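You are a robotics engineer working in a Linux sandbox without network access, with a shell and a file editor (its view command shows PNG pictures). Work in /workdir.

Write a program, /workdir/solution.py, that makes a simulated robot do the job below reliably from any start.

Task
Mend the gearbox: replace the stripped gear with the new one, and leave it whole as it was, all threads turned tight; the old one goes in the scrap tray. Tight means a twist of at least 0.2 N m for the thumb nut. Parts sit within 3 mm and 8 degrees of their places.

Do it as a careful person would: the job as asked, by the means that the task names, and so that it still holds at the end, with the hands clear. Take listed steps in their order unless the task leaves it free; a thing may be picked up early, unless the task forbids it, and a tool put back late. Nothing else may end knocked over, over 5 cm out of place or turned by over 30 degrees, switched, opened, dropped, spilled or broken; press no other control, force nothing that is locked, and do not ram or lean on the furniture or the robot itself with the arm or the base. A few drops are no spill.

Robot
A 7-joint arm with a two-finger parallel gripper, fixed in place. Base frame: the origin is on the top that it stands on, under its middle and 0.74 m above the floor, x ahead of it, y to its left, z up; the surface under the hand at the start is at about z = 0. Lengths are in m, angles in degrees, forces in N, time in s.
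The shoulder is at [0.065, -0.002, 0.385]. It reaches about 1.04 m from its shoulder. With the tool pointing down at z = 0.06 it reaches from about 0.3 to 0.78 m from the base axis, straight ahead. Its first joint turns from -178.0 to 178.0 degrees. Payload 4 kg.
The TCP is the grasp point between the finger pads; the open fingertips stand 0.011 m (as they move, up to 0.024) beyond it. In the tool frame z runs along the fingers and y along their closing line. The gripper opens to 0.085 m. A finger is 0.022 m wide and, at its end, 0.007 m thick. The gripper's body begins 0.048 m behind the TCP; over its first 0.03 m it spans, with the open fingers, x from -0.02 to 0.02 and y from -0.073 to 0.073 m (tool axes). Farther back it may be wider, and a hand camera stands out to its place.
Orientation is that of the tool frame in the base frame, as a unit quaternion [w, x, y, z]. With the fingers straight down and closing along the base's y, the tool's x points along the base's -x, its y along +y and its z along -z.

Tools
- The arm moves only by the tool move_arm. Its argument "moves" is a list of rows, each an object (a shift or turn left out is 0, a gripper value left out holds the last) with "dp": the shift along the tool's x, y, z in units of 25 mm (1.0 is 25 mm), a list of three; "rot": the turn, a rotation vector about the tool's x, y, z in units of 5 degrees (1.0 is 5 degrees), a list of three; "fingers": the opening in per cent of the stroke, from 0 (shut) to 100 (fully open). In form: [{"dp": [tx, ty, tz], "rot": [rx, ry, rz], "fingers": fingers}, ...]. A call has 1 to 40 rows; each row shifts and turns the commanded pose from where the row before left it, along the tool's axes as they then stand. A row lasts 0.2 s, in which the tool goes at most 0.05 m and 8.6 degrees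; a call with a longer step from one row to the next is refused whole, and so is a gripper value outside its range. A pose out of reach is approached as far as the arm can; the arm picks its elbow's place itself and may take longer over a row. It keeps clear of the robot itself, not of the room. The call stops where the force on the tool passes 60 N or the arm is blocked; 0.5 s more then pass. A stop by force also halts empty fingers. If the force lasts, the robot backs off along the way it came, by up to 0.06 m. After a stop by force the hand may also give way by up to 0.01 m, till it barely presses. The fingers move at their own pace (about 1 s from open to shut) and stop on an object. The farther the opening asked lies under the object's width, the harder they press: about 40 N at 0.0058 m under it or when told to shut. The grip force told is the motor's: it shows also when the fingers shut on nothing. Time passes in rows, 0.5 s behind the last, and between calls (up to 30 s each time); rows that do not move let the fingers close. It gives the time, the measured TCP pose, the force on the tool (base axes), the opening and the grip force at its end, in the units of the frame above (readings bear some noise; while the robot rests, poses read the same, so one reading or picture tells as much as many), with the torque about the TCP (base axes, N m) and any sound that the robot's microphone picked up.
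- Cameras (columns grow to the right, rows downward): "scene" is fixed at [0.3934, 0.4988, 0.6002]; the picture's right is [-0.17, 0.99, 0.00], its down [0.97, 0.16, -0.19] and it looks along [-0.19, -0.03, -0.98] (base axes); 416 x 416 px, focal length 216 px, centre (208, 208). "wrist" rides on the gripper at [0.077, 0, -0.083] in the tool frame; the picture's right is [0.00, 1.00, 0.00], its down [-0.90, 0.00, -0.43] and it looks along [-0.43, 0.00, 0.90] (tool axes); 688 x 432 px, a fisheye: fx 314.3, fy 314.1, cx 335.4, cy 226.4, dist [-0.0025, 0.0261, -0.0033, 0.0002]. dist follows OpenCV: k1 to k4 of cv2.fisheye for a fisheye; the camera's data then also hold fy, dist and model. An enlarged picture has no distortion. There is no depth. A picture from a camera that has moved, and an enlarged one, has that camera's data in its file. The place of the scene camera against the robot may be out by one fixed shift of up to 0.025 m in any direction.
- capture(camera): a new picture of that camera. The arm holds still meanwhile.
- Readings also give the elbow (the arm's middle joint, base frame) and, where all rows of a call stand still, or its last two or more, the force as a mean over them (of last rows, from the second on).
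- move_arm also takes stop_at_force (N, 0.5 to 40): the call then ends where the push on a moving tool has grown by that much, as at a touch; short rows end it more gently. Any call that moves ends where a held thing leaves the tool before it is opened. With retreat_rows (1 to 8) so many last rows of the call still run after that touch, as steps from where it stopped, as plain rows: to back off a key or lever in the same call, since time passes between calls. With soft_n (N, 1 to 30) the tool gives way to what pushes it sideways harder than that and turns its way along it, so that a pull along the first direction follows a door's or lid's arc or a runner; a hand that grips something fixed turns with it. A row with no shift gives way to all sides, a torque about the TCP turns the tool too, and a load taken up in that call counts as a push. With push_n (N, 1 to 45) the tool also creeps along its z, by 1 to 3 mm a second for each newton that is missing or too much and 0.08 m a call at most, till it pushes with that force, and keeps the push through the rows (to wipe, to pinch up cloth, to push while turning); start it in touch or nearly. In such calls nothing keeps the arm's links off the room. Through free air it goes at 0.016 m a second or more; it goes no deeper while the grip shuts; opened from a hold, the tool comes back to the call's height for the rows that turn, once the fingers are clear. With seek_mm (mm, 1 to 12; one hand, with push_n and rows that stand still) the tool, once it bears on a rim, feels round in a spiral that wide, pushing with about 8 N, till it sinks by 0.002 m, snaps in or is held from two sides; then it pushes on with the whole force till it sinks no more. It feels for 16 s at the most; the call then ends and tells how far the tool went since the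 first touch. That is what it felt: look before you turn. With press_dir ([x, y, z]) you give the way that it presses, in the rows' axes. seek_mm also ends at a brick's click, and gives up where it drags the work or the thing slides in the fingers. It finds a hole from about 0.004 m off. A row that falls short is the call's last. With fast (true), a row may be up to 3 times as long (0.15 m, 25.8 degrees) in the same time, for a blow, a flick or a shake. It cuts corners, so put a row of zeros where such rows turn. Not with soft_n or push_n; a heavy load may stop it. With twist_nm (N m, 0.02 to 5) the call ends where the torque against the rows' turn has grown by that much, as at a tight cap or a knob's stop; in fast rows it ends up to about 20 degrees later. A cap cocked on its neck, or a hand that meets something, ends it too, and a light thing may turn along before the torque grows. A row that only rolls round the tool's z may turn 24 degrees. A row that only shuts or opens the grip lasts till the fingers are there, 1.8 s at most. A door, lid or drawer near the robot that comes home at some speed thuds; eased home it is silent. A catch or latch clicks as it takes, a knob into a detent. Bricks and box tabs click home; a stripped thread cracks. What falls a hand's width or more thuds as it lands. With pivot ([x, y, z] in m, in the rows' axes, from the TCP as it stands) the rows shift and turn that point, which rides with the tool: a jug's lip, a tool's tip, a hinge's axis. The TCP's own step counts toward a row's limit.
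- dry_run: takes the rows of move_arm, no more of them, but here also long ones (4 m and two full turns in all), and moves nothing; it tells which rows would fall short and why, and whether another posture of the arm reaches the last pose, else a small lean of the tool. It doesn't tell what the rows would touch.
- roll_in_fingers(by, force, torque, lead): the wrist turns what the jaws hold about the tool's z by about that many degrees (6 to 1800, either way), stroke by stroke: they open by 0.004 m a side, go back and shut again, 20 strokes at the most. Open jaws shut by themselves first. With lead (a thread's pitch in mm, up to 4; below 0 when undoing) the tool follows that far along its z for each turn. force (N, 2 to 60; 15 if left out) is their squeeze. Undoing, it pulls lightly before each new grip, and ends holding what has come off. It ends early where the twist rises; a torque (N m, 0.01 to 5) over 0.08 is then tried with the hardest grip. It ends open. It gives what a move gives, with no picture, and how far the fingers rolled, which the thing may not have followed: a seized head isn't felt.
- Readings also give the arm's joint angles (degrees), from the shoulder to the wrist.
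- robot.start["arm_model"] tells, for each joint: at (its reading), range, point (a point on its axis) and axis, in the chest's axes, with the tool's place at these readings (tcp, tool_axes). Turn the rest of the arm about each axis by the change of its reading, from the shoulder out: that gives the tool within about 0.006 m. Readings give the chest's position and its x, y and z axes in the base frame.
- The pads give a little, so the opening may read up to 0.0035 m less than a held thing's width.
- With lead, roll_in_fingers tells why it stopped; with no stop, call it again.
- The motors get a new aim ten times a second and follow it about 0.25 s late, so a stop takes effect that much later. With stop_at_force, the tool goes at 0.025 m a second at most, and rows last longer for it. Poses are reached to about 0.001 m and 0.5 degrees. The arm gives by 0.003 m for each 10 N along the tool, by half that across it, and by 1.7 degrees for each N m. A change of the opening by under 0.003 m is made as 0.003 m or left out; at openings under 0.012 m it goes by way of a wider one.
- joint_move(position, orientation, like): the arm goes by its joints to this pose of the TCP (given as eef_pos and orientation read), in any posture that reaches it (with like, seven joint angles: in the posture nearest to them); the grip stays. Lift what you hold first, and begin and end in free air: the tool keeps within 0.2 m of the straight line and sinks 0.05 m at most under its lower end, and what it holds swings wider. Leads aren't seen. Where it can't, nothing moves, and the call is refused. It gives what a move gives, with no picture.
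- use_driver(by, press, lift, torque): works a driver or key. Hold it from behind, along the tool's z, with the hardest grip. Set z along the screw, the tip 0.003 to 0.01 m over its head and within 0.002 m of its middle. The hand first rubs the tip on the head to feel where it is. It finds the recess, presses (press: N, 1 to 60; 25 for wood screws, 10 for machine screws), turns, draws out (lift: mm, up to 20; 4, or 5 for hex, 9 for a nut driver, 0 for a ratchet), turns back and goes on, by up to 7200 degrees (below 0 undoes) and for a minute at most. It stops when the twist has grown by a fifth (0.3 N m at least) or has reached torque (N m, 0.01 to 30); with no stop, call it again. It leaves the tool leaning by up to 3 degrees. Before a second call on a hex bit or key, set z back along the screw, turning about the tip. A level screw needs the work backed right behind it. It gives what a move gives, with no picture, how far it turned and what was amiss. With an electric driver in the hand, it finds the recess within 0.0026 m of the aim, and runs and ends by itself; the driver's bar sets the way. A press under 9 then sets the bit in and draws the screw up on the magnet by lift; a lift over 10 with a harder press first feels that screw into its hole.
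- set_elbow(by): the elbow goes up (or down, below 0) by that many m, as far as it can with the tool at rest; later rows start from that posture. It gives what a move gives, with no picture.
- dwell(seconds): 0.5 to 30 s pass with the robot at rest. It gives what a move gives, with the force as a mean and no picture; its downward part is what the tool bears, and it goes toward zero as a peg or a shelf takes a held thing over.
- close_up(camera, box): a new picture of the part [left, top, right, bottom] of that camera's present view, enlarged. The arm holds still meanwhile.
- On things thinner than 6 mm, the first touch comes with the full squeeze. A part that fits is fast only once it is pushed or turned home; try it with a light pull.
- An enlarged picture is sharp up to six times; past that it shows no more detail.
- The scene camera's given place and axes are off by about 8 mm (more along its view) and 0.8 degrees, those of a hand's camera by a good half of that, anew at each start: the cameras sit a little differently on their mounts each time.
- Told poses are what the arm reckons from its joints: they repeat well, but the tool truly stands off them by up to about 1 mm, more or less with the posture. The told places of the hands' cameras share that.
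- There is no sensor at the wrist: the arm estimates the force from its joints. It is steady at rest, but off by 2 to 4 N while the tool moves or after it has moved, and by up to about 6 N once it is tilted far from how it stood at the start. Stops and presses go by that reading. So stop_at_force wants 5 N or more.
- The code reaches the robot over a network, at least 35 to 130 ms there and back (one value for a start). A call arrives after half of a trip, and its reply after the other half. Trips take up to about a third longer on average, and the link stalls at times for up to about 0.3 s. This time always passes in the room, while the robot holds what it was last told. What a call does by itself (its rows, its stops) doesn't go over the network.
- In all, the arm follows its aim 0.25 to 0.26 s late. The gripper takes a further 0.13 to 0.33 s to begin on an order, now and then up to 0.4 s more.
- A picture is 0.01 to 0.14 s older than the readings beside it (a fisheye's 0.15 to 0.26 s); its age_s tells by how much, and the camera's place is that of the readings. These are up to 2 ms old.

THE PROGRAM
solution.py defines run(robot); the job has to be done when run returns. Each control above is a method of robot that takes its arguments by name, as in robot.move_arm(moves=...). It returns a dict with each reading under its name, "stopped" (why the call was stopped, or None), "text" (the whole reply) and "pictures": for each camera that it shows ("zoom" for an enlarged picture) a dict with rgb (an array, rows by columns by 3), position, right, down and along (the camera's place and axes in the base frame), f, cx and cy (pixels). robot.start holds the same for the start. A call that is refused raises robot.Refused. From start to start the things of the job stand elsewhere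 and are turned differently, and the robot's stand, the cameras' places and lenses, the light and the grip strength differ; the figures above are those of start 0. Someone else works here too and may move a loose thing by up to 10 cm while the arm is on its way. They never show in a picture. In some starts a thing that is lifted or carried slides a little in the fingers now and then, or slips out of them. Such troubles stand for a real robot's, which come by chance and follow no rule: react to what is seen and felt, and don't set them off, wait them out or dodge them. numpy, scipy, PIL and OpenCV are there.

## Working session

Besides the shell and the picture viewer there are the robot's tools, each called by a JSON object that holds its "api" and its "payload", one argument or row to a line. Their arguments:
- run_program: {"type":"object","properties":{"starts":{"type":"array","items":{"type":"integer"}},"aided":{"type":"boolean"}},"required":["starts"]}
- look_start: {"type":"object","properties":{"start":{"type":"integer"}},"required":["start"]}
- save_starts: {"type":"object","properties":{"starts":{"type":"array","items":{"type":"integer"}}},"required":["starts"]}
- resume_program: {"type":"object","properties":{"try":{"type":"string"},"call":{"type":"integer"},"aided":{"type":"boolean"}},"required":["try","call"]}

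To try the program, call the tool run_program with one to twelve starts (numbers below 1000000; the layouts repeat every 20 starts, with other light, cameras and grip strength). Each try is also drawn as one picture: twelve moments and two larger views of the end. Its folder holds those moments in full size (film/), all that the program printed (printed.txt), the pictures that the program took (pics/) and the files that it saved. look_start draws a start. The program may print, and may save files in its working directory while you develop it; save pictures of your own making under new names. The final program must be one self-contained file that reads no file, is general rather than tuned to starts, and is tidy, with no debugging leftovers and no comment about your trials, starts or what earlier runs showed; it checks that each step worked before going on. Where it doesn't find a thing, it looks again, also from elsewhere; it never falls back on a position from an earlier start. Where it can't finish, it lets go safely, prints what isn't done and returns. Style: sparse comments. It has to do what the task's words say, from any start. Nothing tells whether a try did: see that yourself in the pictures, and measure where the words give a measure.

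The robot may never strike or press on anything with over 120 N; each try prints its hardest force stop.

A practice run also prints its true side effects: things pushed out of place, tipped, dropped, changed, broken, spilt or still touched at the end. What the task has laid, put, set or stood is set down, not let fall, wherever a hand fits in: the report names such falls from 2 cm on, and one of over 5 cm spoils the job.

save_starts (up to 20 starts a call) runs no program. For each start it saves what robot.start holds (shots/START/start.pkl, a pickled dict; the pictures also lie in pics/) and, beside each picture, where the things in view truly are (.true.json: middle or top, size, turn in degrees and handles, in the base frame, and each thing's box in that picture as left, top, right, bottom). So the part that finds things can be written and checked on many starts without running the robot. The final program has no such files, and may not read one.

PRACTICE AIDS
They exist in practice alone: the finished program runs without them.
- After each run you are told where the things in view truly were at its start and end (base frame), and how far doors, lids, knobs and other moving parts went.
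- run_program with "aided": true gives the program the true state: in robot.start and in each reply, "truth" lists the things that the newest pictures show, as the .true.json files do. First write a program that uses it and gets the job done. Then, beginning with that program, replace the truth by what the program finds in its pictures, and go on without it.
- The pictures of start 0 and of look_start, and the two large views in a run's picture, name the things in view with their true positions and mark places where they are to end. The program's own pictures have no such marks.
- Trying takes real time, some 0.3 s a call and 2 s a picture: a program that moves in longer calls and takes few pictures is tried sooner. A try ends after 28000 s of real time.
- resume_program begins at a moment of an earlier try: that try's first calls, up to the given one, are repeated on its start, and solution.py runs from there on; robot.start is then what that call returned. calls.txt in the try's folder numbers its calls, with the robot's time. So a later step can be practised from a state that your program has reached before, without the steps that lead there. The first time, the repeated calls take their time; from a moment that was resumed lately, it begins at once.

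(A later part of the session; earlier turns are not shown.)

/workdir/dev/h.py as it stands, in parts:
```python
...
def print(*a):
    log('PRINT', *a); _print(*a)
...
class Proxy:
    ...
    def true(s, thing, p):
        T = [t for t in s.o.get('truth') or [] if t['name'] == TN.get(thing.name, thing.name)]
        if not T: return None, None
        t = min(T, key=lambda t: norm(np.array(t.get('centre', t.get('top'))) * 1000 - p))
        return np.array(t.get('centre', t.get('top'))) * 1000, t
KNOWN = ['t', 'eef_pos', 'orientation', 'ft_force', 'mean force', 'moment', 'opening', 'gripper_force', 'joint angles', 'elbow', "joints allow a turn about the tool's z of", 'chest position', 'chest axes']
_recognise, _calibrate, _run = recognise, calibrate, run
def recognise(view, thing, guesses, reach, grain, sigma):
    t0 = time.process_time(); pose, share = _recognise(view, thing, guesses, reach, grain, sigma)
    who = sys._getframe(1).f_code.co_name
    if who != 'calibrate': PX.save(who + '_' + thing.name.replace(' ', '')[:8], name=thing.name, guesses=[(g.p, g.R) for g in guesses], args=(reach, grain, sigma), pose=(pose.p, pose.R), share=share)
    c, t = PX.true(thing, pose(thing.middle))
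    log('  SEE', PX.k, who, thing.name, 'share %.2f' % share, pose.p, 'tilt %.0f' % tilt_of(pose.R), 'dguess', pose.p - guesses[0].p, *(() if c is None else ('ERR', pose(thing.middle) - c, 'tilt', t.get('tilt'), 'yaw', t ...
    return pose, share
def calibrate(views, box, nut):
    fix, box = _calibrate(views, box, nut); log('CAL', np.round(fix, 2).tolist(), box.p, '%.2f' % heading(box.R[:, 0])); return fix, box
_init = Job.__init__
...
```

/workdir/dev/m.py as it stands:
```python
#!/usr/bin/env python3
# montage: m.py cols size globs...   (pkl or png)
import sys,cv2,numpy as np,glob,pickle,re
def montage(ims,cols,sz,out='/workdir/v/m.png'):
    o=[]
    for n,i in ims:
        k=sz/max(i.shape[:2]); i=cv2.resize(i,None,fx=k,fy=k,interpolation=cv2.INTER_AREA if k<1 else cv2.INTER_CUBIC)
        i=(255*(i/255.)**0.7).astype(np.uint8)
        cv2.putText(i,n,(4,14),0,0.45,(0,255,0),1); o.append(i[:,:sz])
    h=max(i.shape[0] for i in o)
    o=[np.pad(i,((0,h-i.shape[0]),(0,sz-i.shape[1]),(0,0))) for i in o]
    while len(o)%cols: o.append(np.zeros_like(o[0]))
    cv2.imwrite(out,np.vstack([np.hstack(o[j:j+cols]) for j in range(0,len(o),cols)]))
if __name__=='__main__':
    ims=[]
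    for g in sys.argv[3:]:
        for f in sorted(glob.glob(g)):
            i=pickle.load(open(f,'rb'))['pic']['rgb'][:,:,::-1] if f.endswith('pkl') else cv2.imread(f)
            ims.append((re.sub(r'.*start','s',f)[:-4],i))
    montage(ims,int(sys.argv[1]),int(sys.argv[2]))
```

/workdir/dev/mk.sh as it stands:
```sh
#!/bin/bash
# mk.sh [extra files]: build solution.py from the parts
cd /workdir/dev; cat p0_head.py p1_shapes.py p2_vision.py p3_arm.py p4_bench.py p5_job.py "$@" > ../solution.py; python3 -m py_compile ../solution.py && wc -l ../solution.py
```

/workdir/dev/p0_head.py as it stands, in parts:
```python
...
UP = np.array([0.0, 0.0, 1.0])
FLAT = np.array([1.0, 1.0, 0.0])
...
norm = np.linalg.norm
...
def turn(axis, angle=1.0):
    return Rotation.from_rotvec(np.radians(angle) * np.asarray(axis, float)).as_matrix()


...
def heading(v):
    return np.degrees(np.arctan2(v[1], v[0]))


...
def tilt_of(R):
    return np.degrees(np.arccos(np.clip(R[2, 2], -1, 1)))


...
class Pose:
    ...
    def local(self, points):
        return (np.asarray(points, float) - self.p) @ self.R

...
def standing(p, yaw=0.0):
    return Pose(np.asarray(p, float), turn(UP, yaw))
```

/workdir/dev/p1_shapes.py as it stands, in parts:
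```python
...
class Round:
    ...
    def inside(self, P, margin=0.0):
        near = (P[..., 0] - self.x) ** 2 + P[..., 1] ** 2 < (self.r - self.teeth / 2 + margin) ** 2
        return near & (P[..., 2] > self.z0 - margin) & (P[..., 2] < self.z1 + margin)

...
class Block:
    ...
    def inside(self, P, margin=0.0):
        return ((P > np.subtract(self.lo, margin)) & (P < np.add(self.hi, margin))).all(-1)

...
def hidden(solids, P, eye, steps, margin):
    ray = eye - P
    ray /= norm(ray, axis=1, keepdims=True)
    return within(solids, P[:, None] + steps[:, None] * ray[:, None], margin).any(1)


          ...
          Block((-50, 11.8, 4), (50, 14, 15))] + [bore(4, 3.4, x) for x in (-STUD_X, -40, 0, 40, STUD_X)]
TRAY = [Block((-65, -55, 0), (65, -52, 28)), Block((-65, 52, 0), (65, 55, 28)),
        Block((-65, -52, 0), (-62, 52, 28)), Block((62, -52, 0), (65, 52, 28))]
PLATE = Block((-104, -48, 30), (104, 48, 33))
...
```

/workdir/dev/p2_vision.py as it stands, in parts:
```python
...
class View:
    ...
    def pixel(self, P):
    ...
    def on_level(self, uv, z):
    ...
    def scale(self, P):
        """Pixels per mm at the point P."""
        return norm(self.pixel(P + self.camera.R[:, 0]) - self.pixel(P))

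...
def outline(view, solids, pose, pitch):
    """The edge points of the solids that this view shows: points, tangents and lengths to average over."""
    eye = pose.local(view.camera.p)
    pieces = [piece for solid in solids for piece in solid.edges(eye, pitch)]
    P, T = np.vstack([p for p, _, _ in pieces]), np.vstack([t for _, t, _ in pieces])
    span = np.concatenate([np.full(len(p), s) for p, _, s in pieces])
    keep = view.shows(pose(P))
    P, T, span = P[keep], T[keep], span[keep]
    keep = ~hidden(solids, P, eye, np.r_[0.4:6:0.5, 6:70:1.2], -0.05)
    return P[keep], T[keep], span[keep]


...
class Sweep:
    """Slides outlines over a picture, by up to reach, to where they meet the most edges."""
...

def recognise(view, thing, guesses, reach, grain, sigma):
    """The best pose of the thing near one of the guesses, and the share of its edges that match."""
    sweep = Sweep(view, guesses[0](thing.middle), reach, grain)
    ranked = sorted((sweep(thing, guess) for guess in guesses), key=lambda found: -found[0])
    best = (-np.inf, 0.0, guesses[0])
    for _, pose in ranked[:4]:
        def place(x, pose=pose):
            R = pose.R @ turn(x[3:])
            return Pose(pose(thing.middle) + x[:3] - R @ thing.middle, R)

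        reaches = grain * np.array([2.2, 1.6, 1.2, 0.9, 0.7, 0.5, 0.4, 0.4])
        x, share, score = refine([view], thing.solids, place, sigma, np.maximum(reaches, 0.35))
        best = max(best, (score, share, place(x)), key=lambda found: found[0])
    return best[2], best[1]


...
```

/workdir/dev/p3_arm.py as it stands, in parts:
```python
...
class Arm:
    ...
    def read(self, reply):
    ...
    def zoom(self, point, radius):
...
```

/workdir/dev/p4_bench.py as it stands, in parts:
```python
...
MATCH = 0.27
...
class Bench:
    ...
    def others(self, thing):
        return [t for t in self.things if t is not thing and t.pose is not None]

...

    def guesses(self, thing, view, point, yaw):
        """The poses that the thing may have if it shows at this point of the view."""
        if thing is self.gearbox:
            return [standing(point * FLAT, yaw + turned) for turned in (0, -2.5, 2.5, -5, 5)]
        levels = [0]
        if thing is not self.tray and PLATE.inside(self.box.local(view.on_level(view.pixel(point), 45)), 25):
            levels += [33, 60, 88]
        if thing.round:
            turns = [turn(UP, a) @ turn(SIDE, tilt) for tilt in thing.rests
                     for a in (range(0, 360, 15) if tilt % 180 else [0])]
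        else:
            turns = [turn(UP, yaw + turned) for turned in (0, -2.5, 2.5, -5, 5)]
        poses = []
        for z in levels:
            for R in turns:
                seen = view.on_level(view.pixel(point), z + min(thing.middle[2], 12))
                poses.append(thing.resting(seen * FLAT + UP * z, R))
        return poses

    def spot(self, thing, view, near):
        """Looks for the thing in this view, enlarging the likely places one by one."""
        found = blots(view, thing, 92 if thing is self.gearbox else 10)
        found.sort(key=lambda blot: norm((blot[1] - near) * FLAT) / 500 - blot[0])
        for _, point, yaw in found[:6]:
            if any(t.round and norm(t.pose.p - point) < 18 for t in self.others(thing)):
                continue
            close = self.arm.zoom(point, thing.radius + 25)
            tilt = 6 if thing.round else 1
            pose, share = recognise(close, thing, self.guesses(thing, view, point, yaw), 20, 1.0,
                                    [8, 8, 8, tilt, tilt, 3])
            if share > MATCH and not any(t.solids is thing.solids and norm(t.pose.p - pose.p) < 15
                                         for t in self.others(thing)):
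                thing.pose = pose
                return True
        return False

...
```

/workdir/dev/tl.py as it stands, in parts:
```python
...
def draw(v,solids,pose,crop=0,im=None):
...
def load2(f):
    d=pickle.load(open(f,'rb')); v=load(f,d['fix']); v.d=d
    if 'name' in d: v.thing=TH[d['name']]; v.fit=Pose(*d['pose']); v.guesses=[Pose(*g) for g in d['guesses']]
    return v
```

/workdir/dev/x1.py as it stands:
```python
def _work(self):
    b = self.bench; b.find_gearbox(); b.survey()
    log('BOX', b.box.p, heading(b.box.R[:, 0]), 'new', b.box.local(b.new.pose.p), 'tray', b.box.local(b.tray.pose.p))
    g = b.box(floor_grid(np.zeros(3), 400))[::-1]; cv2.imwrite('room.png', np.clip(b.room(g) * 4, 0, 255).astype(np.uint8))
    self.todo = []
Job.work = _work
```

View /workdir/v/m.png

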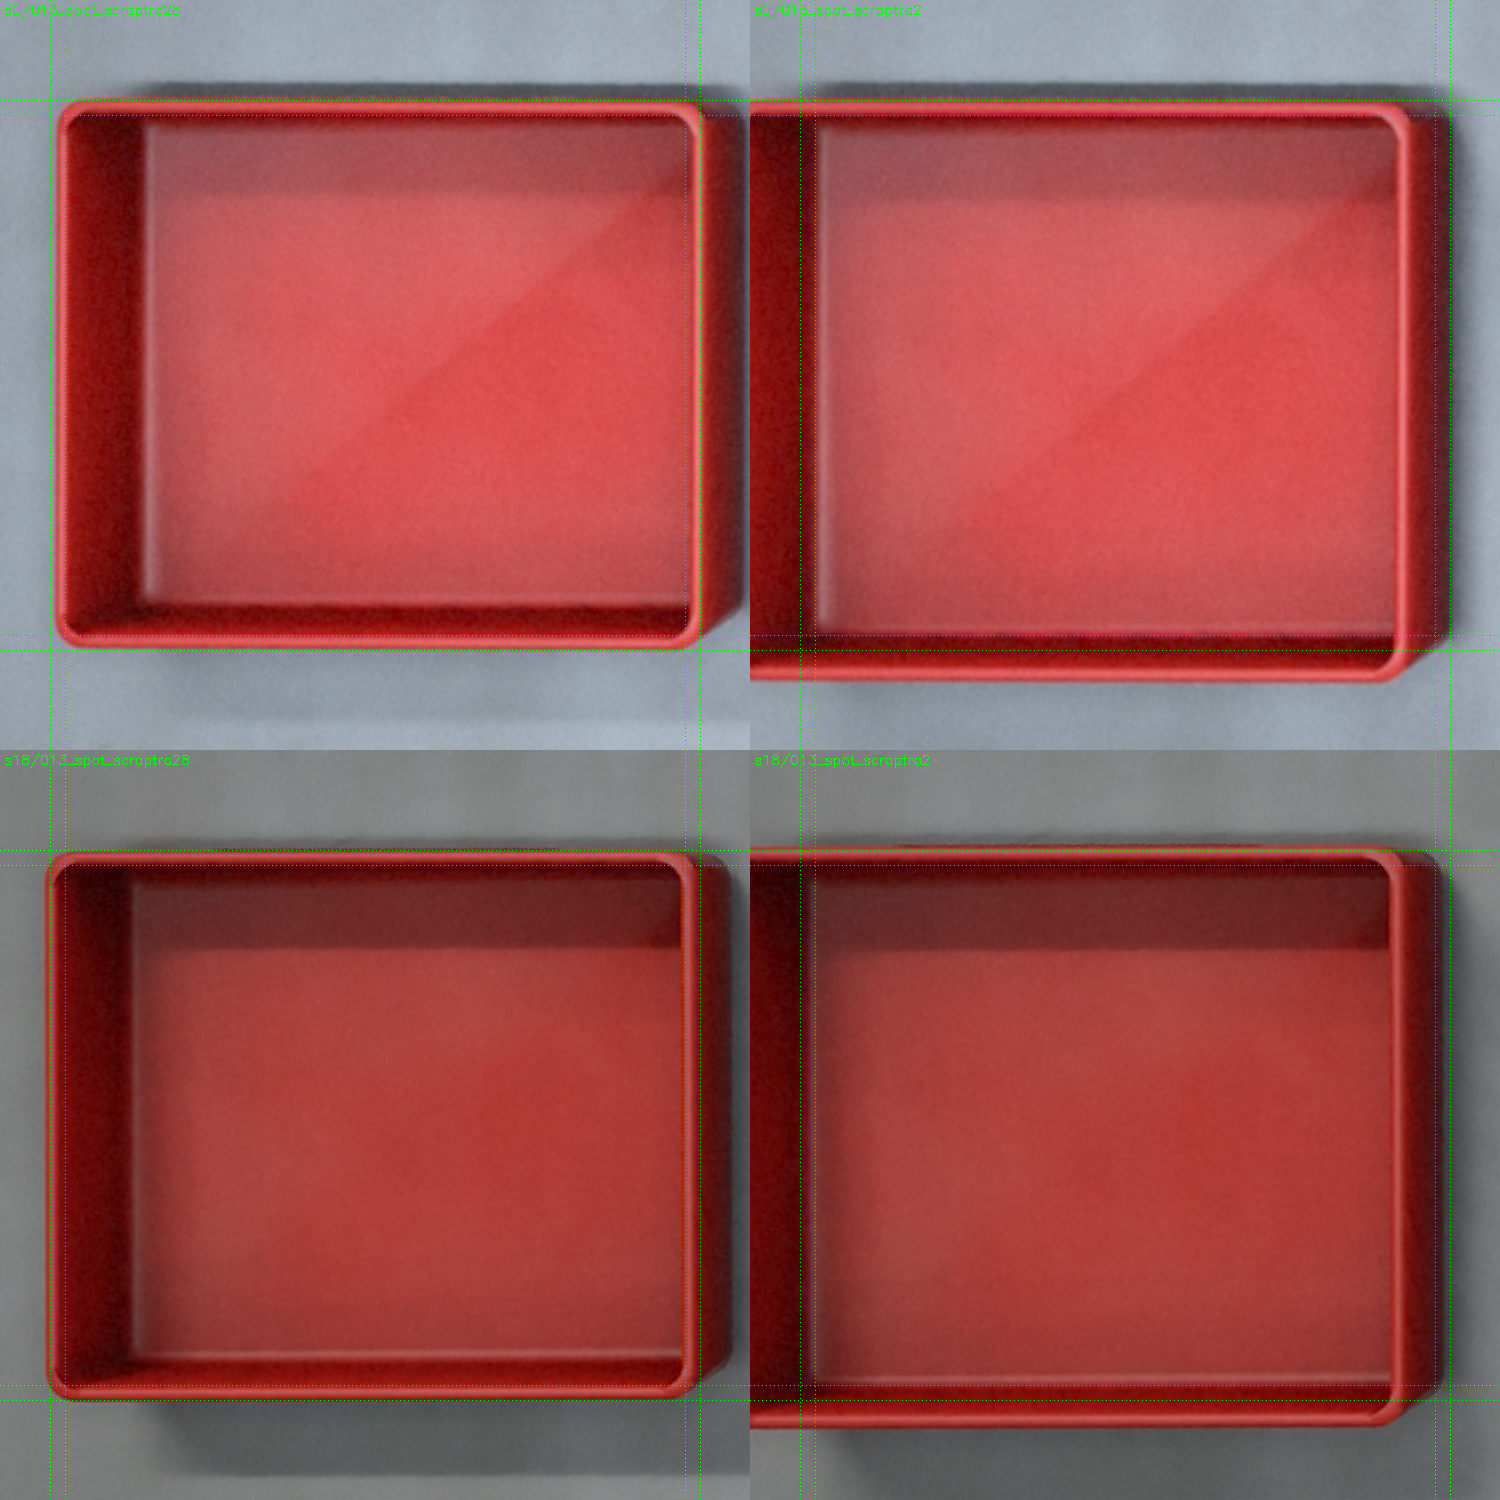

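```bash
cd /workdir; python3 - <<'E'
s=open('dev/p1_shapes.py').read()
s=s.replace("""TRAY = [Block((-65, -55, 0), (65, -52, 28)), Block((-65, 52, 0), (65, 55, 28)),
        Block((-65, -52, 0), (-62, 52, 28)), Block((62, -52, 0), (65, 52, 28))]""","""TRAY = [Block((-65, -55, 0), (65, -52, 28)), Block((-65, 52, 0), (65, 55, 28)), Block((-62, -52, 0), (62, 52, 4)),
        Block((-65, -52, 0), (-62, 52, 28)), Block((62, -52, 0), (65, 52, 28))]""")
open('dev/p1_shapes.py','w').write(s)
s=open('dev/p2_vision.py').read()
s=s.replace("""    keep = ~hidden(solids, P, eye, np.r_[0.4:6:0.5, 6:70:1.2], -0.05)
    return P[keep], T[keep], span[keep]""","""    keep = np.flatnonzero(~hidden(solids, P, eye, np.r_[0.4:6:0.5, 6:70:1.2], -0.05))
    cells = np.round(view.pixel(pose(P[keep])) / (pitch * view.scale(pose.p))) @ [1, 1j]
    keep = keep[np.unique(cells, return_index=True)[1]]
    return P[keep], T[keep], span[keep]""")
s=s.replace("\n\n\n\n\ndef recognise","\n\n\ndef recognise")
open('dev/p2_vision.py','w').write(s)
E
cat > dev/t8.py <<'E'
exec(open('/workdir/dev/tl.py').read())
TN = {'bridge': 'bearing bridge', 'gearbox': 'bearing bridge', 'scrap tray': 'scrap'}
for g in sys.argv[1:]:
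  for f in sorted(glob.glob(g)):
    v=load2(f); r,gr,sg=v.d['args']; sg=list(sg)
    if v.thing.name=='scrap tray': sg[2]=1
    pose,share=recognise(v,v.thing,v.guesses,r,gr,sg)
    T=[t for t in v.truth or [] if t['name']==TN.get(v.thing.name,v.thing.name)]
    e=min([pose(v.thing.middle)-np.array(t.get('centre',t.get('top')))*1000 for t in T],key=norm) if T else None
    print(v.name,'%.2f -> %.2f'%(v.d['share'],share),'tilt %.0f'%tilt_of(pose.R),e)
E
python3 dev/t8.py 'runs/011_*/*newgear*' 'runs/011_*/*scraptra*'
```

```text
s0/006_spot_newgear 0.29 -> 0.22 tilt 116 [146.79  66.83  76.43]
s13/006_spot_newgear 0.39 -> 0.21 tilt 112 [  48.83 -167.94   77.77]
s15/006_spot_newgear 0.20 -> 0.18 tilt 114 [ 62.25 114.02  19.98]
s15/007_spot_newgear 0.36 -> 0.25 tilt 116 [39.57 92.05 81.47]
s18/006_spot_newgear 0.18 -> 0.17 tilt 117 [178.87  88.46  76.05]
s18/007_spot_newgear 0.48 -> 0.29 tilt 115 [17.99 85.86 -1.72]
s3/007_spot_newgear 0.20 -> 0.18 tilt 114 [-146.91  148.42   15.45]
s3/008_spot_newgear 0.39 -> 0.20 tilt 114 [-147.26  290.61   55.84]
s7/006_spot_newgear 0.19 -> 0.20 tilt 112 [99.35 37.04 22.69]
s7/007_spot_newgear 0.44 -> 0.20 tilt 114 [ 96.85 179.22  53.9 ]
s0/007_spot_scraptra 0.10 -> 0.07 tilt 0 [-223.01 -166.99   10.07]
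s0/008_spot_scraptra 0.10 -> 0.08 tilt 1 [-235.81 -199.23   10.17]
s0/009_spot_scraptra 0.07 -> 0.05 tilt 0 [-14.47 -48.38  10.  ]
s0/011_spot_scraptra 0.10 -> 0.08 tilt 0 [-229.74 -138.42    9.84]
s0/012_spot_scraptra 0.09 -> 0.08 tilt 1 [-233.22 -192.7     9.58]
s0/013_spot_scraptra 0.43 -> 0.33 tilt 0 [ -2.18 -11.51  11.76]
s13/007_spot_scraptra 0.10 -> 0.07 tilt 1 [-237.18 -160.68   10.38]
s13/008_spot_scraptra 0.09 -> 0.07 tilt 1 [-259.1  -194.19    9.88]
s13/010_spot_scraptra 0.09 -> 0.08 tilt 1 [-234.99 -191.12    9.97]
s13/011_spot_scraptra 0.31 -> 0.29 tilt 1 [ -0.86 -11.22   7.73]
s15/008_spot_scraptra 0.08 -> 0.07 tilt 0 [-219.46 -185.69    9.82]
s15/009_spot_scraptra 0.07 -> 0.07 tilt 0 [-238.12 -198.66   10.36]
s15/010_spot_scraptra 0.08 -> 0.08 tilt 1 [-21.91 -57.96   9.85]
s15/012_spot_scraptra 0.08 -> 0.07 tilt 0 [-234.59 -197.43   10.16]
s15/013_spot_scraptra 0.39 -> 0.28 tilt 2 [ -2.49 -12.    11.09]
s18/008_spot_scraptra 0.10 -> 0.07 tilt 0 [-271.41   37.45    9.87]
s18/009_spot_scraptra 0.08 -> 0.07 tilt 1 [-321.32   47.59    9.71]
s18/011_spot_scraptra 0.10 -> 0.08 tilt 0 [-292.74   35.29    9.89]
s18/012_spot_scraptra 0.08 -> 0.07 tilt 1 [-305.66   35.32   10.38]
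s18/013_spot_scraptra 0.30 -> 0.27 tilt 1 [-7.74 -6.96  9.27]
s3/009_spot_scraptra 0.09 -> 0.08 tilt 0 [ -30.75 -282.44   10.09]
s3/010_spot_scraptra 0.09 -> 0.09 tilt 1 [ -70.2  -239.05    9.67]
s3/011_spot_scraptra 0.26 -> 0.24 tilt 1 [  8.47 -14.19  10.35]
s3/012_spot_scraptra 0.25 -> 0.24 tilt 1 [ 8.39  8.35 10.17]
s3/014_spot_scraptra 0.07 -> 0.08 tilt 0 [ -30.55 -278.      9.88]
s3/015_spot_scraptra 0.10 -> 0.09 tilt 1 [ -70.74 -239.6     9.83]
s3/016_spot_scraptra 0.27 -> 0.27 tilt 0 [  8.48 -24.36  11.13]
s3/018_spot_scraptra 0.08 -> 0.09 tilt 1 [ -72.29 -280.44   10.2 ]
s3/019_spot_scraptra 0.10 -> 0.09 tilt 0 [ -65.9  -237.61    9.54]
s3/020_spot_scraptra 0.38 -> 0.38 tilt 1 [ 4.97 -2.94 10.25]
s7/008_spot_scraptra 0.35 -> 0.32 tilt 2 [ 1.38 -0.39  9.08]
```

```bash
cd /workdir; cat > dev/t6.py <<'E'
exec(open('/workdir/dev/tl.py').read())
ims=[]
for g in ['0/013','18/013']:
    v=load2(glob.glob(f'runs/011_start{g}*')[0]); t=[t for t in v.truth if t['name']=='scrap'][0]
    r,gr,sg=v.d['args']; print([(g.p,heading(g.R[:,0])) for g in v.guesses],t)
    sw=Sweep(v,v.guesses[0](v.thing.middle),r,gr)
    R=[sw(v.thing,g) for g in v.guesses]; print([(round(s,2),p.p) for s,p in R])
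    T=standing(np.array(t['top'])*1000*FLAT,t['yaw']); s,p=sw(v.thing,T); print('truth',s,p.p)
    print(recognise(v,v.thing,[T],3,gr,sg)[1])
    ims.append(draw(v,TRAY,max(R,key=lambda r:r[0])[1],20))
    ims.append(draw(v,TRAY,v.fit,20))
montage(ims,4,450)
E
python3 dev/t6.py
```

```text
[(array([520.79, 478.92,   0.  ]), np.float64(135.0)), (array([520.79, 478.92,   0.  ]), np.float64(132.5)), (array([520.79, 478.92,   0.  ]), np.float64(137.5)), (array([520.79, 478.92,   0.  ]), np.float64(130.0)), (array([520.79, 478.92,   0.  ]), np.float64(140.0))] {'name': 'scrap', 'top': [0.528, 0.491, 0.004], 'size': [0.124, 0.104], 'yaw': -135.0}
[(np.float64(4.06), array([526.96, 480.36,   0.  ])), (np.float64(3.51), array([526.74, 478.84,   0.  ])), (np.float64(3.26), array([525.78, 478.69,   0.  ])), (np.float64(3.11), array([526.31, 475.79,   0.  ])), (np.float64(2.56), array([527.49, 477.46,   0.  ]))]
truth 10.536757180729467 [526.65 490.3    0.  ]
0.4525534038500012
[(array([ 707.45, -127.18,    0.  ]), np.float64(89.99999999999999)), (array([ 707.45, -127.18,    0.  ]), np.float64(87.5)), (array([ 707.45, -127.18,    0.  ]), np.float64(92.5)), (array([ 707.45, -127.18,    0.  ]), np.float64(85.0)), (array([ 707.45, -127.18,    0.  ]), np.float64(95.0))] {'name': 'scrap', 'top': [0.72, -0.126, 0.004], 'size': [0.124, 0.104], 'yaw': 180.0}
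[(np.float64(4.63), array([ 710.52, -132.77,    0.  ])), (np.float64(4.18), array([ 709.59, -134.01,    0.  ])), (np.float64(3.78), array([ 709.59, -134.01,    0.  ])), (np.float64(3.76), array([ 709.18, -136.07,    0.  ])), (np.float64(3.18), array([ 710.66, -135.64,    0.  ]))]
truth 10.244728452777933 [ 720.8  -125.44    0.  ]
0.3733612889038137
```

View /workdir/v/m.png

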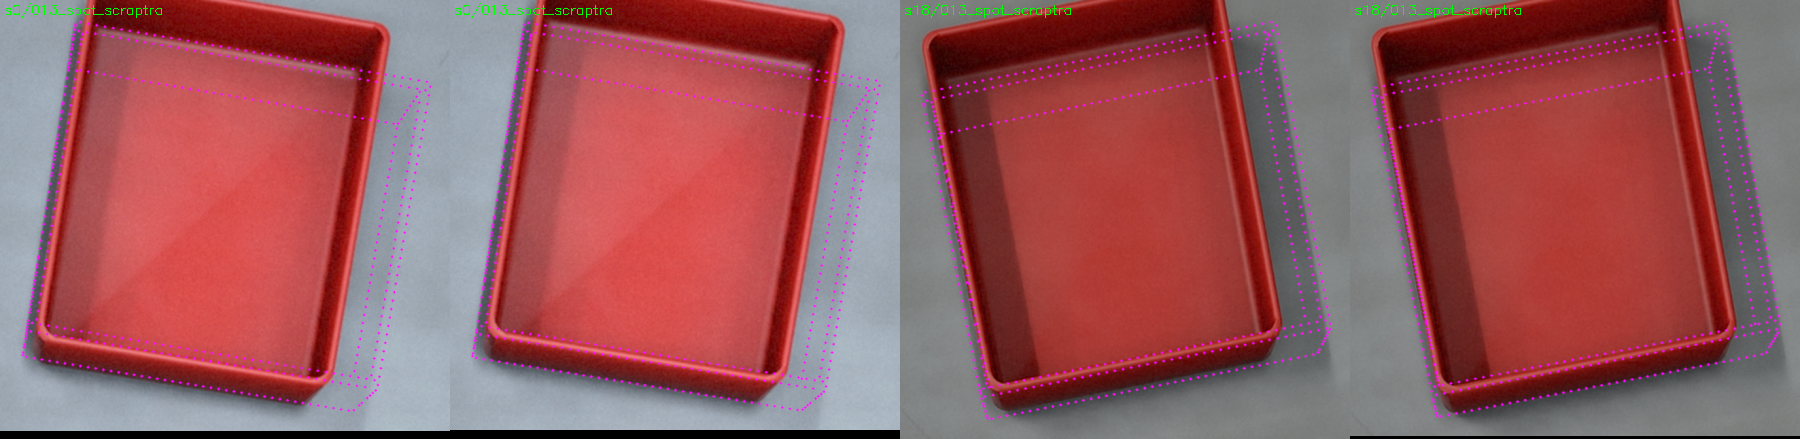

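```bash
cd /workdir; python3 - <<'E'
s=open('dev/p4_bench.py').read()
s=s.replace('''        levels = [0]
        if thing is not self.tray and PLATE.inside(self.box.local(view.on_level(view.pixel(point), 45)), 25):
            levels += [33, 60, 88]
''','''        levels = [0, 33, 60, 88] if self.room and thing is not self.tray and self.over_box(view, point, 25) else [0]
''')
s=s.replace('''            turns = [turn(UP, yaw + turned) for turned in (0, -2.5, 2.5, -5, 5)]
        poses''','''            turns = [turn(UP, yaw + across + turned) for turned in (0, -2.5, 2.5, -5, 5)
                     for across in ((0, 90) if thing is self.tray else (0,))]
        poses''')
s=s.replace('''    def guesses(self''','''    def over_box(self, view, point, margin):
        return bool(self.box) and PLATE.inside(self.box.local(view.on_level(view.pixel(point), 33)), margin)

    def guesses(self''')
s=s.replace('''        found.sort(key=lambda blot: norm((blot[1] - near) * FLAT) / 500 - blot[0])
        for _, point, yaw in found[:6]:
            if any(t.round and norm(t.pose.p - point) < 18 for t in self.others(thing)):
                continue
            close = self.arm.zoom(point, thing.radius + 25)
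            tilt = 6 if thing.round else 1
            pose, share = recognise(close, thing, self.guesses(thing, view, point, yaw), 20, 1.0,
                                    [8, 8, 8, tilt, tilt, 3])
            if share > MATCH and not any(t.solids is thing.solids and norm(t.pose.p - pose.p) < 15
                                         for t in self.others(thing)):
''','''        found.sort(key=lambda blot: norm((blot[1] - near) * FLAT) / 500 - blot[0] + self.over_box(view, blot[1], 8))
        for _, point, yaw in found[:6]:
            crowded = self.over_box(view, point, 8)
            if crowded and (not self.room or thing is self.tray) or any(
                    t.round and norm(t.pose.p - point) < 18 for t in self.others(thing)):
                continue
            close = self.arm.zoom(point, thing.radius + 25)
            rise, tilt = 8 if crowded or not self.box else 2, 6 if thing.round else 1
            pose, share = recognise(close, thing, self.guesses(thing, view, point, yaw), 20, 1.0,
                                    [8, 8, rise, tilt, tilt, 3])
            twin = any(t.solids is thing.solids and norm(t.pose.p - pose.p) < 15 for t in self.others(thing))
            if share > MATCH + 0.07 * crowded and not twin:
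''')
open('dev/p4_bench.py','w').write(s)
s=open('dev/h.py').read()
s=s.replace("    if who != 'calibrate': PX.save","    if who == 'calibrate': return pose, share\n    PX.save")
s=s.replace("_recognise, _calibrate, _run = recognise, calibrate, run","_recognise, _calibrate, _run = recognise, calibrate, run")
s=s.replace("    c, t = PX.true(thing, pose(thing.middle))","    c, t = PX.true(thing, pose(thing.middle)); c = c if c is None else c + UP * {'gearbox': -25, 'scrap tray': 10}.get(thing.name, 0)")
s=s.replace("def calibrate(views, box, nut):\n    fix, box = _calibrate(views, box, nut);","def calibrate(views, box, nut):\n    fix, box = _calibrate(views, box, nut);")
open('dev/h.py','w').write(s)
E
sed -i "s/if who == 'calibrate': return/if who in ('calibrate',): return/" dev/h.py
dev/mk.sh h.py x1.py; grep -h set_elbow runs/011_start*/log.txt | cut -c1-170 | head -20; sed -n 1,40p runs/011_start15/log.txt | cut -c1-170 | grep -v SEE
```

```text
1222 ../solution.py
3 8 set_elbow raise_elbow<overlook<search<find_gearbox<_wo {'by': 0.3} p [399.  -23.2 369.7] F [1.6, -0.3, -0.7] Mz 0.16 gap 85.1 q [ 20   0  24 115   0  55   0]  ['out o
3 8 set_elbow raise_elbow<overlook<search<find_gearbox<_wo {'by': 0.3} p [399.7  22.6 369.9] F [2.0, 0.4, -0.6] Mz -0.07 gap 85.1 q [-48   2 -52 113   2  55  -1]  ['out o
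7 16 set_elbow raise_elbow<overlook<search<find_gearbox<_wo {'by': 0.3} p [305.3 342.  370.5] F [0.7, 0.4, 0.1] Mz -0.03 gap 85.1 q [ 30  20 -33  91  11  71 -11]  ['out o
20 46 set_elbow raise_elbow<overlook<survey<_work<_run_code< {'by': 0.3} p [305.  341.2 369.6] F [0.4, -0.5, -0.4] Mz 0.03 gap 85.1 q [ 42  18 -16  92   5  70  -5]  ['out
28 56 set_elbow raise_elbow<overlook<survey<_work<_run_code< {'by': 0.3} p [305.8 340.5 369.6] F [0.3, -1.0, -0.1] Mz -0.03 gap 85.1 q [ 38   4 -17 114   2  39  -2]  ['ou
6 13 set_elbow raise_elbow<overlook<search<find_gearbox<_wo {'by': 0.3} p [471.9 -84.5 369.8] F [-0.3, 1.1, -0.4] Mz 0.09 gap 85.1 q [-31  19 -26  91   8  70  -8]  ['out 
19 43 set_elbow raise_elbow<overlook<survey<_work<_run_code< {'by': 0.3} p [472.  -79.2 369.6] F [0.6, 1.1, 0.5] Mz 0.05 gap 85.1 q [-30  19 -26  92   9  70  -8]  ['out o
26 52 set_elbow raise_elbow<overlook<survey<_work<_run_code< {'by': 0.3} p [472.5 -80.2 369.9] F [0.4, 0.7, -0.2] Mz 0.04 gap 85.1 q [-36   4 -26 114   3  39  -3]  ['out 
31 62 set_elbow raise_elbow<overlook<survey<_work<_run_code< {'by': 0.3} p [ 245.4 -484.8  370.4] F [-1.1, -0.9, -0.3] Mz 0.02 gap 85.2 q [-44  25  26  84   1  63 -55]  [
1 1  rise<first_views<search<find_gearbox<_work<_  p [469.3  27.3 369.4] F [0.5, -0.2, -1.0] Mz -0.03 gap 85.1 q [-43  42 -86  92  42  85 134]  
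2 7  travel<overlook<search<find_gearbox<_work<_r  p [399.7  22.5 370. ] F [2.0, 0.5, -0.8] Mz -0.08 gap 85.1 q [-48   2 -52 113   2  55  -1]  
3 8 set_elbow raise_elbow<overlook<search<find_gearbox<_wo {'by': 0.3} p [399.7  22.6 369.9] F [2.0, 0.4, -0.6] Mz -0.07 gap 85.1 q [-48   2 -52 113   2  55  -1]  ['out o
6 14  travel<overlook<search<find_gearbox<_work<_r  p [304.4 342.3 369.7] F [1.1, -0.5, -0.9] Mz -0.1 gap 85.1 q [ 14  29 -62  91  26  76 -26]  
7 16 set_elbow raise_elbow<overlook<search<find_gearbox<_wo {'by': 0.3} p [305.3 342.  370.5] F [0.7, 0.4, 0.1] Mz -0.03 gap 85.1 q [ 30  20 -33  91  11  71 -11]  ['out o
10 22  find_gearbox<_work<_run_code<_run_module_as_  p [303.5 328.1 199.7] F [0.2, -1.4, -0.9] Mz -0.05 gap 85.1 q [ 36  32 -24 110  19  41 -26]  
12 26  find_gearbox<_work<_run_code<_run_module_as_  p [303.8 328.6 189. ] F [0.0, -0.7, 0.4] Mz 0.0 gap 85.1 q [  55   30    3  111   -2   37 -105]  
14 32  find_gearbox<_work<_run_code<_run_module_as_  p [303.9 328.2 189.1] F [0.2, -1.2, -1.2] Mz -0.05 gap 85.1 q [ 20  42 -50 110  43  49  51]  
16 36  find_gearbox<_work<_run_code<_run_module_as_  p [304.2 327.8 170.8] F [1.3, 0.6, 0.6] Mz -0.02 gap 85.1 q [ 36  35 -22 111  21  37 -27]  
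CAL [-6.44, -3.21, 2.72, 0.23, 0.04, 0.12] [300.8 334.3   0. ] 45.39
18 43  rise<travel<overlook<survey<_work<_run_code<  p [303.7 328.5 200.3] F [1.2, 0.3, -1.3] Mz -0.05 gap 85.1 q [ 35  32 -24 109  19  42 -26]  
19 45  travel<overlook<survey<_work<_run_code<_run_  p [305.  341.1 369.9] F [1.2, 0.8, -0.1] Mz 0.01 gap 85.1 q [ 30  20 -32  92  11  70 -10]  
20 46 set_elbow raise_elbow<overlook<survey<_work<_run_code< {'by': 0.3} p [305.  341.2 369.6] F [0.4, -0.5, -0.4] Mz 0.03 gap 85.1 q [ 42  18 -16  92   5  70  -5]  ['out
27 55  travel<overlook<survey<_work<_run_code<_run_  p [305.9 340.5 369.9] F [0.3, -1.0, -0.3] Mz -0.02 gap 85.1 q [ 38   4 -17 114   2  39  -2]  
28 56 set_elbow raise_elbow<overlook<survey<_work<_run_code< {'by': 0.3} p [305.8 340.5 369.6] F [0.3, -1.0, -0.1] Mz -0.03 gap 85.1 q [ 38   4 -17 114   2  39  -2]  ['ou
BOX [300.8 334.3   0. ] -134.60536106428958 new [ 94.4  21.6 108.7] tray [-259.4   58.3    4.8]
PRINT The gearbox is mended.
```

```bash
cd /workdir; dev/mk.sh h.py
```

```text
1216 ../solution.py
```

{"api": "run_program", "payload": {
  "starts": [1,8,14],
  "aided": true
}}

```text
start 1: the program ran to its end; ended at 774 s after 349 calls; force stops 0; side effects: none; picture: runs/012_start1/film.png
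truly, at the start (base frame, m): new gear middle [0.352, -0.15, 0.025], turned 95.0 degrees; black gear middle [0.45, -0.076, 0.064], turned -180.0 degrees; blue gear middle [0.41, -0.076, 0.061], turned -177.0 degrees; encoder disc middle [0.41, -0.076, 0.077], turned 180.0 degrees; bearing bridge middle [0.45, -0.076, 0.093], turned 180.0 degrees; thumb nut middle [0.536, -0.076, 0.097], turned 180.0 degrees; thumb nut middle [0.364, -0.076, 0.097], turned 180.0 degrees; stripped gear middle [0.49, -0.076, 0.059], turned 180.0 degrees; scrap top [0.72, -0.126, 0.004], turned 180.0 degrees
truly, at the end (base frame, m): new gear middle [0.49, -0.076, 0.059], turned 35.0 degrees; black gear middle [0.45, -0.076, 0.064], turned 180.0 degrees; blue gear middle [0.41, -0.076, 0.061], turned -178.0 degrees; encoder disc middle [0.41, -0.076, 0.077], turned 180.0 degrees; bearing bridge middle [0.45, -0.076, 0.092], turned -180.0 degrees; thumb nut middle [0.536, -0.076, 0.097], turned 103.0 degrees; thumb nut middle [0.364, -0.076, 0.097], turned -156.0 degrees; stripped gear middle [0.721, -0.124, 0.029], turned 179.0 degrees; scrap top [0.72, -0.126, 0.004], turned -180.0 degrees; leaflet middle [0.553, -0.307, 0.133], turned -180.0 degrees; scrap tray middle [0.72, -0.126, 0.014], turned -180.0 degrees
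The gearbox is mended.

start 8: the program ran to its end; ended at 654 s after 402 calls; force stops 4, the hardest at 86 N; side effects: none; picture: runs/012_start8/film.png
truly, at the start (base frame, m): new gear middle [0.109, -0.793, 0.025], turned 61.0 degrees; black gear middle [0.126, -0.5, 0.064], turned -90.0 degrees; blue gear middle [0.126, -0.54, 0.061], turned -87.0 degrees; encoder disc middle [0.126, -0.54, 0.077], turned -90.0 degrees; bearing bridge middle [0.126, -0.5, 0.093], turned -90.0 degrees; thumb nut middle [0.126, -0.414, 0.097], turned -90.0 degrees; thumb nut middle [0.126, -0.586, 0.097], turned -90.0 degrees; stripped gear middle [0.126, -0.46, 0.059], turned -90.0 degrees; scrap top [0.176, -0.23, 0.004], turned -90.0 degrees; leaflet middle [0.398, -0.46, 0.133], turned -81.0 degrees; scrap tray middle [0.176, -0.23, 0.014], turned -90.0 degrees
truly, at the end (base frame, m): black gear middle [-0.034, -0.411, 0.021], turned -90.0 degrees; blue gear middle [-0.054, -0.622, 0.009], turned -86.0 degrees; encoder disc middle [-0.054, -0.54, 0.007], turned -90.0 degrees; bearing bridge middle [0.016, -0.55, 0.008], turned -90.0 degrees; thumb nut middle [0.026, -0.409, 0.009], turned -85.0 degrees; thumb nut middle [0.087, -0.651, 0.009], turned -81.0 degrees; stripped gear middle [0.176, -0.23, 0.029], turned -90.0 degrees; scrap top [0.176, -0.23, 0.004], turned -90.0 degrees; leaflet middle [0.48, -0.439, 0.133], turned -90.0 degrees; scrap tray middle [0.176, -0.23, 0.014], turned -90.0 degrees
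new gear: the new gear can't be made out from close by
new gear: the new gear can't be made out from close by
new gear: the arm didn't get there: stopped in row 3: the force on the tool passed its limit at 86 N (the readings are from after the stop); the commanded pose is now the measured one
new gear: the arm didn't get there: stopped in row 2: the force on the tool passed its limit at 60 N (the readings are from after the stop); the commanded pose is now the measured one
new gear: the arm didn't get there: stopped in row 3: the force on the tool passed its limit at 71 N (the readings are from after the stop); the commanded pose is now the measured one
new gear: the arm didn't get there: out of reach
new gear: the arm didn't get there: stopped in row 3: the force on the tool passed its limit at 63 N (the readings are from after the stop); the commanded pose is now the measured one
Stopped: the new gear can't be managed.
Not done: fitting the new gear; fitting the black gear; fitting the blue gear; fitting the encoder disc; fitting the bridge; fitting the thumb nut; fitting the thumb nut; checking the scrap tray.

start 14: the program ran to its end; ended at 808 s after 352 calls; force stops 0; side effects: none; picture: runs/012_start14/film.png
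truly, at the start (base frame, m): new gear middle [0.213, -0.488, 0.025], turned 171.0 degrees; black gear middle [0.126, -0.5, 0.064], turned -90.0 degrees; blue gear middle [0.126, -0.54, 0.061], turned -87.0 degrees; encoder disc middle [0.126, -0.54, 0.077], turned -90.0 degrees; bearing bridge middle [0.126, -0.5, 0.093], turned -90.0 degrees; thumb nut middle [0.126, -0.414, 0.097], turned -90.0 degrees; thumb nut middle [0.126, -0.586, 0.097], turned -90.0 degrees; stripped gear middle [0.126, -0.46, 0.059], turned -90.0 degrees; scrap top [0.176, -0.23, 0.004], turned -90.0 degrees; scrap tray middle [0.176, -0.23, 0.014], turned -90.0 degrees
truly, at the end (base frame, m): new gear middle [0.126, -0.46, 0.059], turned 172.0 degrees; black gear middle [0.126, -0.5, 0.064], turned -90.0 degrees; blue gear middle [0.126, -0.54, 0.061], turned -87.0 degrees; encoder disc middle [0.126, -0.54, 0.077], turned -97.0 degrees; bearing bridge middle [0.126, -0.5, 0.092], turned -90.0 degrees; thumb nut middle [0.126, -0.414, 0.097], turned -93.0 degrees; thumb nut middle [0.126, -0.586, 0.097], turned -97.0 degrees; stripped gear middle [0.175, -0.23, 0.029], turned -90.0 degrees; scrap top [0.176, -0.23, 0.004], turned -90.0 degrees; leaflet middle [0.416, -0.429, 0.133], turned -88.0 degrees
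The gearbox is mended.
```

```bash
cd /workdir; cat > dev/l.sh <<'E'
#!/bin/bash
sed -e 's/the commanded pose is now the measured one//; s/stopped in row [0-9]*: the force on the tool changed by as much as was as[a-z]*/TOUCH/; s/<_run_code.*_module[a-z_]*//; s/<_run_[a-z_<]*//; s/<_r[a-z_]* / /; s/<_ / /; s/  */ /g; s/\[ /[/g; s/ ]/]/g' "$@"
E
grep -n -E "SEE.*new gear|PRINT|BOX" runs/012_start8/log.txt | dev/l.sh | cut -c1-200 | head -40
```

```text
12: SEE 6 spot new gear share 0.24 [346.4 -460.2 26.3] tilt 112 dguess [32.1 -21.9 26.3] ERR [214.9 338.1 -8.2] tilt 0 yaw 61.0 0.4s
13: SEE 7 spot new gear share 0.23 [332.1 -528.2 25.6] tilt 112 dguess [5.4 14.6 25.6] ERR [230.1 242.6 -8.6] tilt 0 yaw 61.0 0.5s
14: SEE 8 spot new gear share 0.22 [394.1 -534.2 27.7] tilt 114 dguess [22.5 -6.3 27.7] ERR [262.8 253.7 -7.4] tilt 0 yaw 61.0 0.4s
15: SEE 9 spot new gear share 0.34 [321.5 -307.5 25.4] tilt 112 dguess [29.6 -23.5 25.4] ERR [189.4 486.4 -9.1] tilt 0 yaw 61.0 0.4s
188: SEE 20 confirm new gear share 0.16 [312.2 -318.3 26.3] tilt 111 dguess [-9.3 -10.8 0.9] ERR [179.9 475.2 -7.7] tilt 0 yaw 61.0 0.1s
191: SEE 22 spot new gear share 0.31 [324.2 -307. 26.1] tilt 113 dguess [28.9 -23.7 26.1] ERR [192.1 486.9 -8.5] tilt 0 yaw 61.0 0.4s
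194: SEE 23 confirm new gear share 0.17 [323.3 -297.6 25.6] tilt 111 dguess [-0.9 9.4 -0.5] ERR [190.9 496.3 -8.2] tilt 0 yaw 61.0 0.1s
197: SEE 25 spot new gear share 0.38 [327.3 -305.2 25.8] tilt 113 dguess [28.2 -23.5 25.8] ERR [195.3 488.9 -8.9] tilt 0 yaw 61.0 0.4s
200: SEE 26 confirm new gear share 0.15 [329.9 -296.8 27.1] tilt 113 dguess [2.6 8.3 1.3] ERR [197.9 497.4 -7.7] tilt 0 yaw 61.0 0.1s
203: SEE 28 spot new gear share 0.37 [331.2 -304.5 25.7] tilt 113 dguess [27.9 -23.3 25.7] ERR [199.2 489.8 -9.] tilt 0 yaw 61.0 0.4s
206: SEE 29 confirm new gear share 0.17 [336. -317.1 24.8] tilt 114 dguess [4.7 -12.6 -0.9] ERR [204.2 477.3 -10.4] tilt 0 yaw 61.0 0.2s
209: SEE 31 spot new gear share 0.38 [335.1 -303. 25.9] tilt 113 dguess [27.5 -24.4 25.9] ERR [203.1 491.5 -8.8] tilt 0 yaw 61.0 0.4s
212: SEE 32 confirm new gear share 0.18 [330.2 -310.3 26.6] tilt 110 dguess [-4.9 -7.4 0.7] ERR [197.8 483.7 -7.1] tilt 0 yaw 61.0 0.1s
213:PRINT new gear: the new gear can't be made out from close by
216: SEE 34 spot new gear share 0.33 [340.4 -302.3 26.6] tilt 112 dguess [27.8 -21.5 26.6] ERR [208.2 492. -7.6] tilt 0 yaw 61.0 0.3s
219: SEE 35 confirm new gear share 0.16 [344.3 -314.3 27.] tilt 112 dguess [3.9 -12. 0.4] ERR [212.1 479.8 -7.3] tilt 0 yaw 61.0 0.1s
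222: SEE 37 spot new gear share 0.30 [343.5 -300.5 26.7] tilt 112 dguess [26.6 -21.7 26.7] ERR [211.3 493.9 -7.5] tilt 0 yaw 61.0 0.4s
225: SEE 38 confirm new gear share 0.20 [346.5 -312.6 27.5] tilt 112 dguess [3. -12. 0.8] ERR [214.3 482. -6.7] tilt 0 yaw 61.0 0.1s
228: SEE 40 spot new gear share 0.25 [346. -301.9 27.] tilt 114 dguess [26.8 -29.3 27.] ERR [214.9 496.6 -8.3] tilt 0 yaw 61.0 0.3s
229: SEE 41 spot new gear share 0.15 [395.7 -276.8 25.9] tilt 110 dguess [19.3 23.2 25.9] ERR [263.2 516.2 -7.6] tilt 0 yaw 61.0 0.3s
230: SEE 42 spot new gear share 0.26 [363.1 -451.5 27.8] tilt 114 dguess [31.4 -24.6 27.8] ERR [232.1 348. -7.3] tilt 0 yaw 61.0 0.4s
231: SEE 43 spot new gear share 0.20 [368.6 -401.9 27.7] tilt 114 dguess [2.1 -32.3 27.7] ERR [271.2 410.8 -7.4] tilt 0 yaw 61.0 0.4s
232: SEE 44 spot new gear share 0.16 [335. -368.1 26.9] tilt 113 dguess [3.4 1.6 26.9] ERR [232.2 447.1 -7.8] tilt 0 yaw 61.0 0.4s
233: SEE 45 spot new gear share 0.25 [413.2 -224.1 25.8] tilt 111 dguess [26.8 16.1 25.8] ERR [280.8 569.7 -8.] tilt 0 yaw 61.0 0.3s
235: SEE 47 spot new gear share 0.28 [374.6 -443.6 28.1] tilt 115 dguess [41. -16.3 28.1] ERR [242.9 350.4 -7.5] tilt 0 yaw 61.0 0.4s
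238: SEE 48 confirm new gear share 0.20 [377.7 -454.8 27.2] tilt 115 dguess [3.1 -11.2 -0.9] ERR [246.1 339.2 -8.5] tilt 0 yaw 61.0 0.1s
241: SEE 50 spot new gear share 0.22 [384.5 -449.2 27.2] tilt 115 dguess [32.5 -23.8 27.2] ERR [253.6 349.8 -8.3] tilt 0 yaw 61.0 0.3s
242: SEE 51 spot new gear share 0.24 [392.5 -470.2 27.2] tilt 113 dguess [38. -2.6 27.2] ERR [260.6 322.9 -7.7] tilt 0 yaw 61.0 0.3s
243: SEE 52 spot new gear share 0.22 [362.7 -516.7 26.1] tilt 111 dguess [3.2 13.1 26.1] ERR [260.1 253.9 -7.9] tilt 0 yaw 61.0 0.4s
244: SEE 53 spot new gear share 0.22 [393.6 -513.5 26.] tilt 111 dguess [-13.2 3.9 26.] ERR [291.1 257.1 -8.] tilt 0 yaw 61.0 0.4s
245: SEE 54 spot new gear share 0.22 [445.7 -439.2 49.2] tilt 179 dguess [19. 18.4 49.2] ERR [336.9 353.3 -0.8] tilt 0 yaw 61.0 0.4s
246: SEE 55 spot new gear share 0.18 [427.9 -412. 27.8] tilt 114 dguess [3.7 13.3 27.8] ERR [297.1 374.5 -7.5] tilt 0 yaw 61.0 0.5s
248: SEE 57 spot new gear share 0.26 [395.3 -441. 28.5] tilt 116 dguess [40.9 -13. 28.5] ERR [263.9 352.9 -7.5] tilt 0 yaw 61.0 0.3s
249: SEE 58 spot new gear share 0.25 [424.7 -394.1 28.6] tilt 118 dguess [30.5 -15.9 28.6] ERR [293.6 398.1 -8.] tilt 0 yaw 61.0 0.3s
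250: SEE 59 spot new gear share 0.19 [355. -551.1 26.6] tilt 111 dguess [-4.4 -18.6 26.6] ERR [269.3 242.2 -7.5] tilt 0 yaw 61.0 0.4s
251: SEE 60 spot new gear share 0.23 [427.2 -534.3 28.4] tilt 115 dguess [20.5 -14.2 28.4] ERR [295.6 258.5 -7.2] tilt 0 yaw 61.0 0.4s
252: SEE 61 spot new gear share 0.22 [444.2 -445.5 50.5] tilt 176 dguess [17.6 22.4 50.5] ERR [336.6 346.8 0.6] tilt 0 yaw 61.0 0.4s
253: SEE 62 spot new gear share 0.26 [444.2 -443.2 50.] tilt 176 dguess [20.1 -10.2 50.] ERR [337. 350.2 0.1] tilt 0 yaw 61.0 0.5s
256: SEE 64 spot new gear share 0.22 [384.4 -424.6 26.9] tilt 114 dguess [32.4 5.7 26.9] ERR [255.8 380.1 -8.2] tilt 0 yaw 61.0 0.4s
257: SEE 65 spot new gear share 0.29 [390.8 -472.4 27.6] tilt 116 dguess [36.2 -4.8 27.6] ERR [259.4 320.7 -8.4] tilt 0 yaw 61.0 0.4s
```

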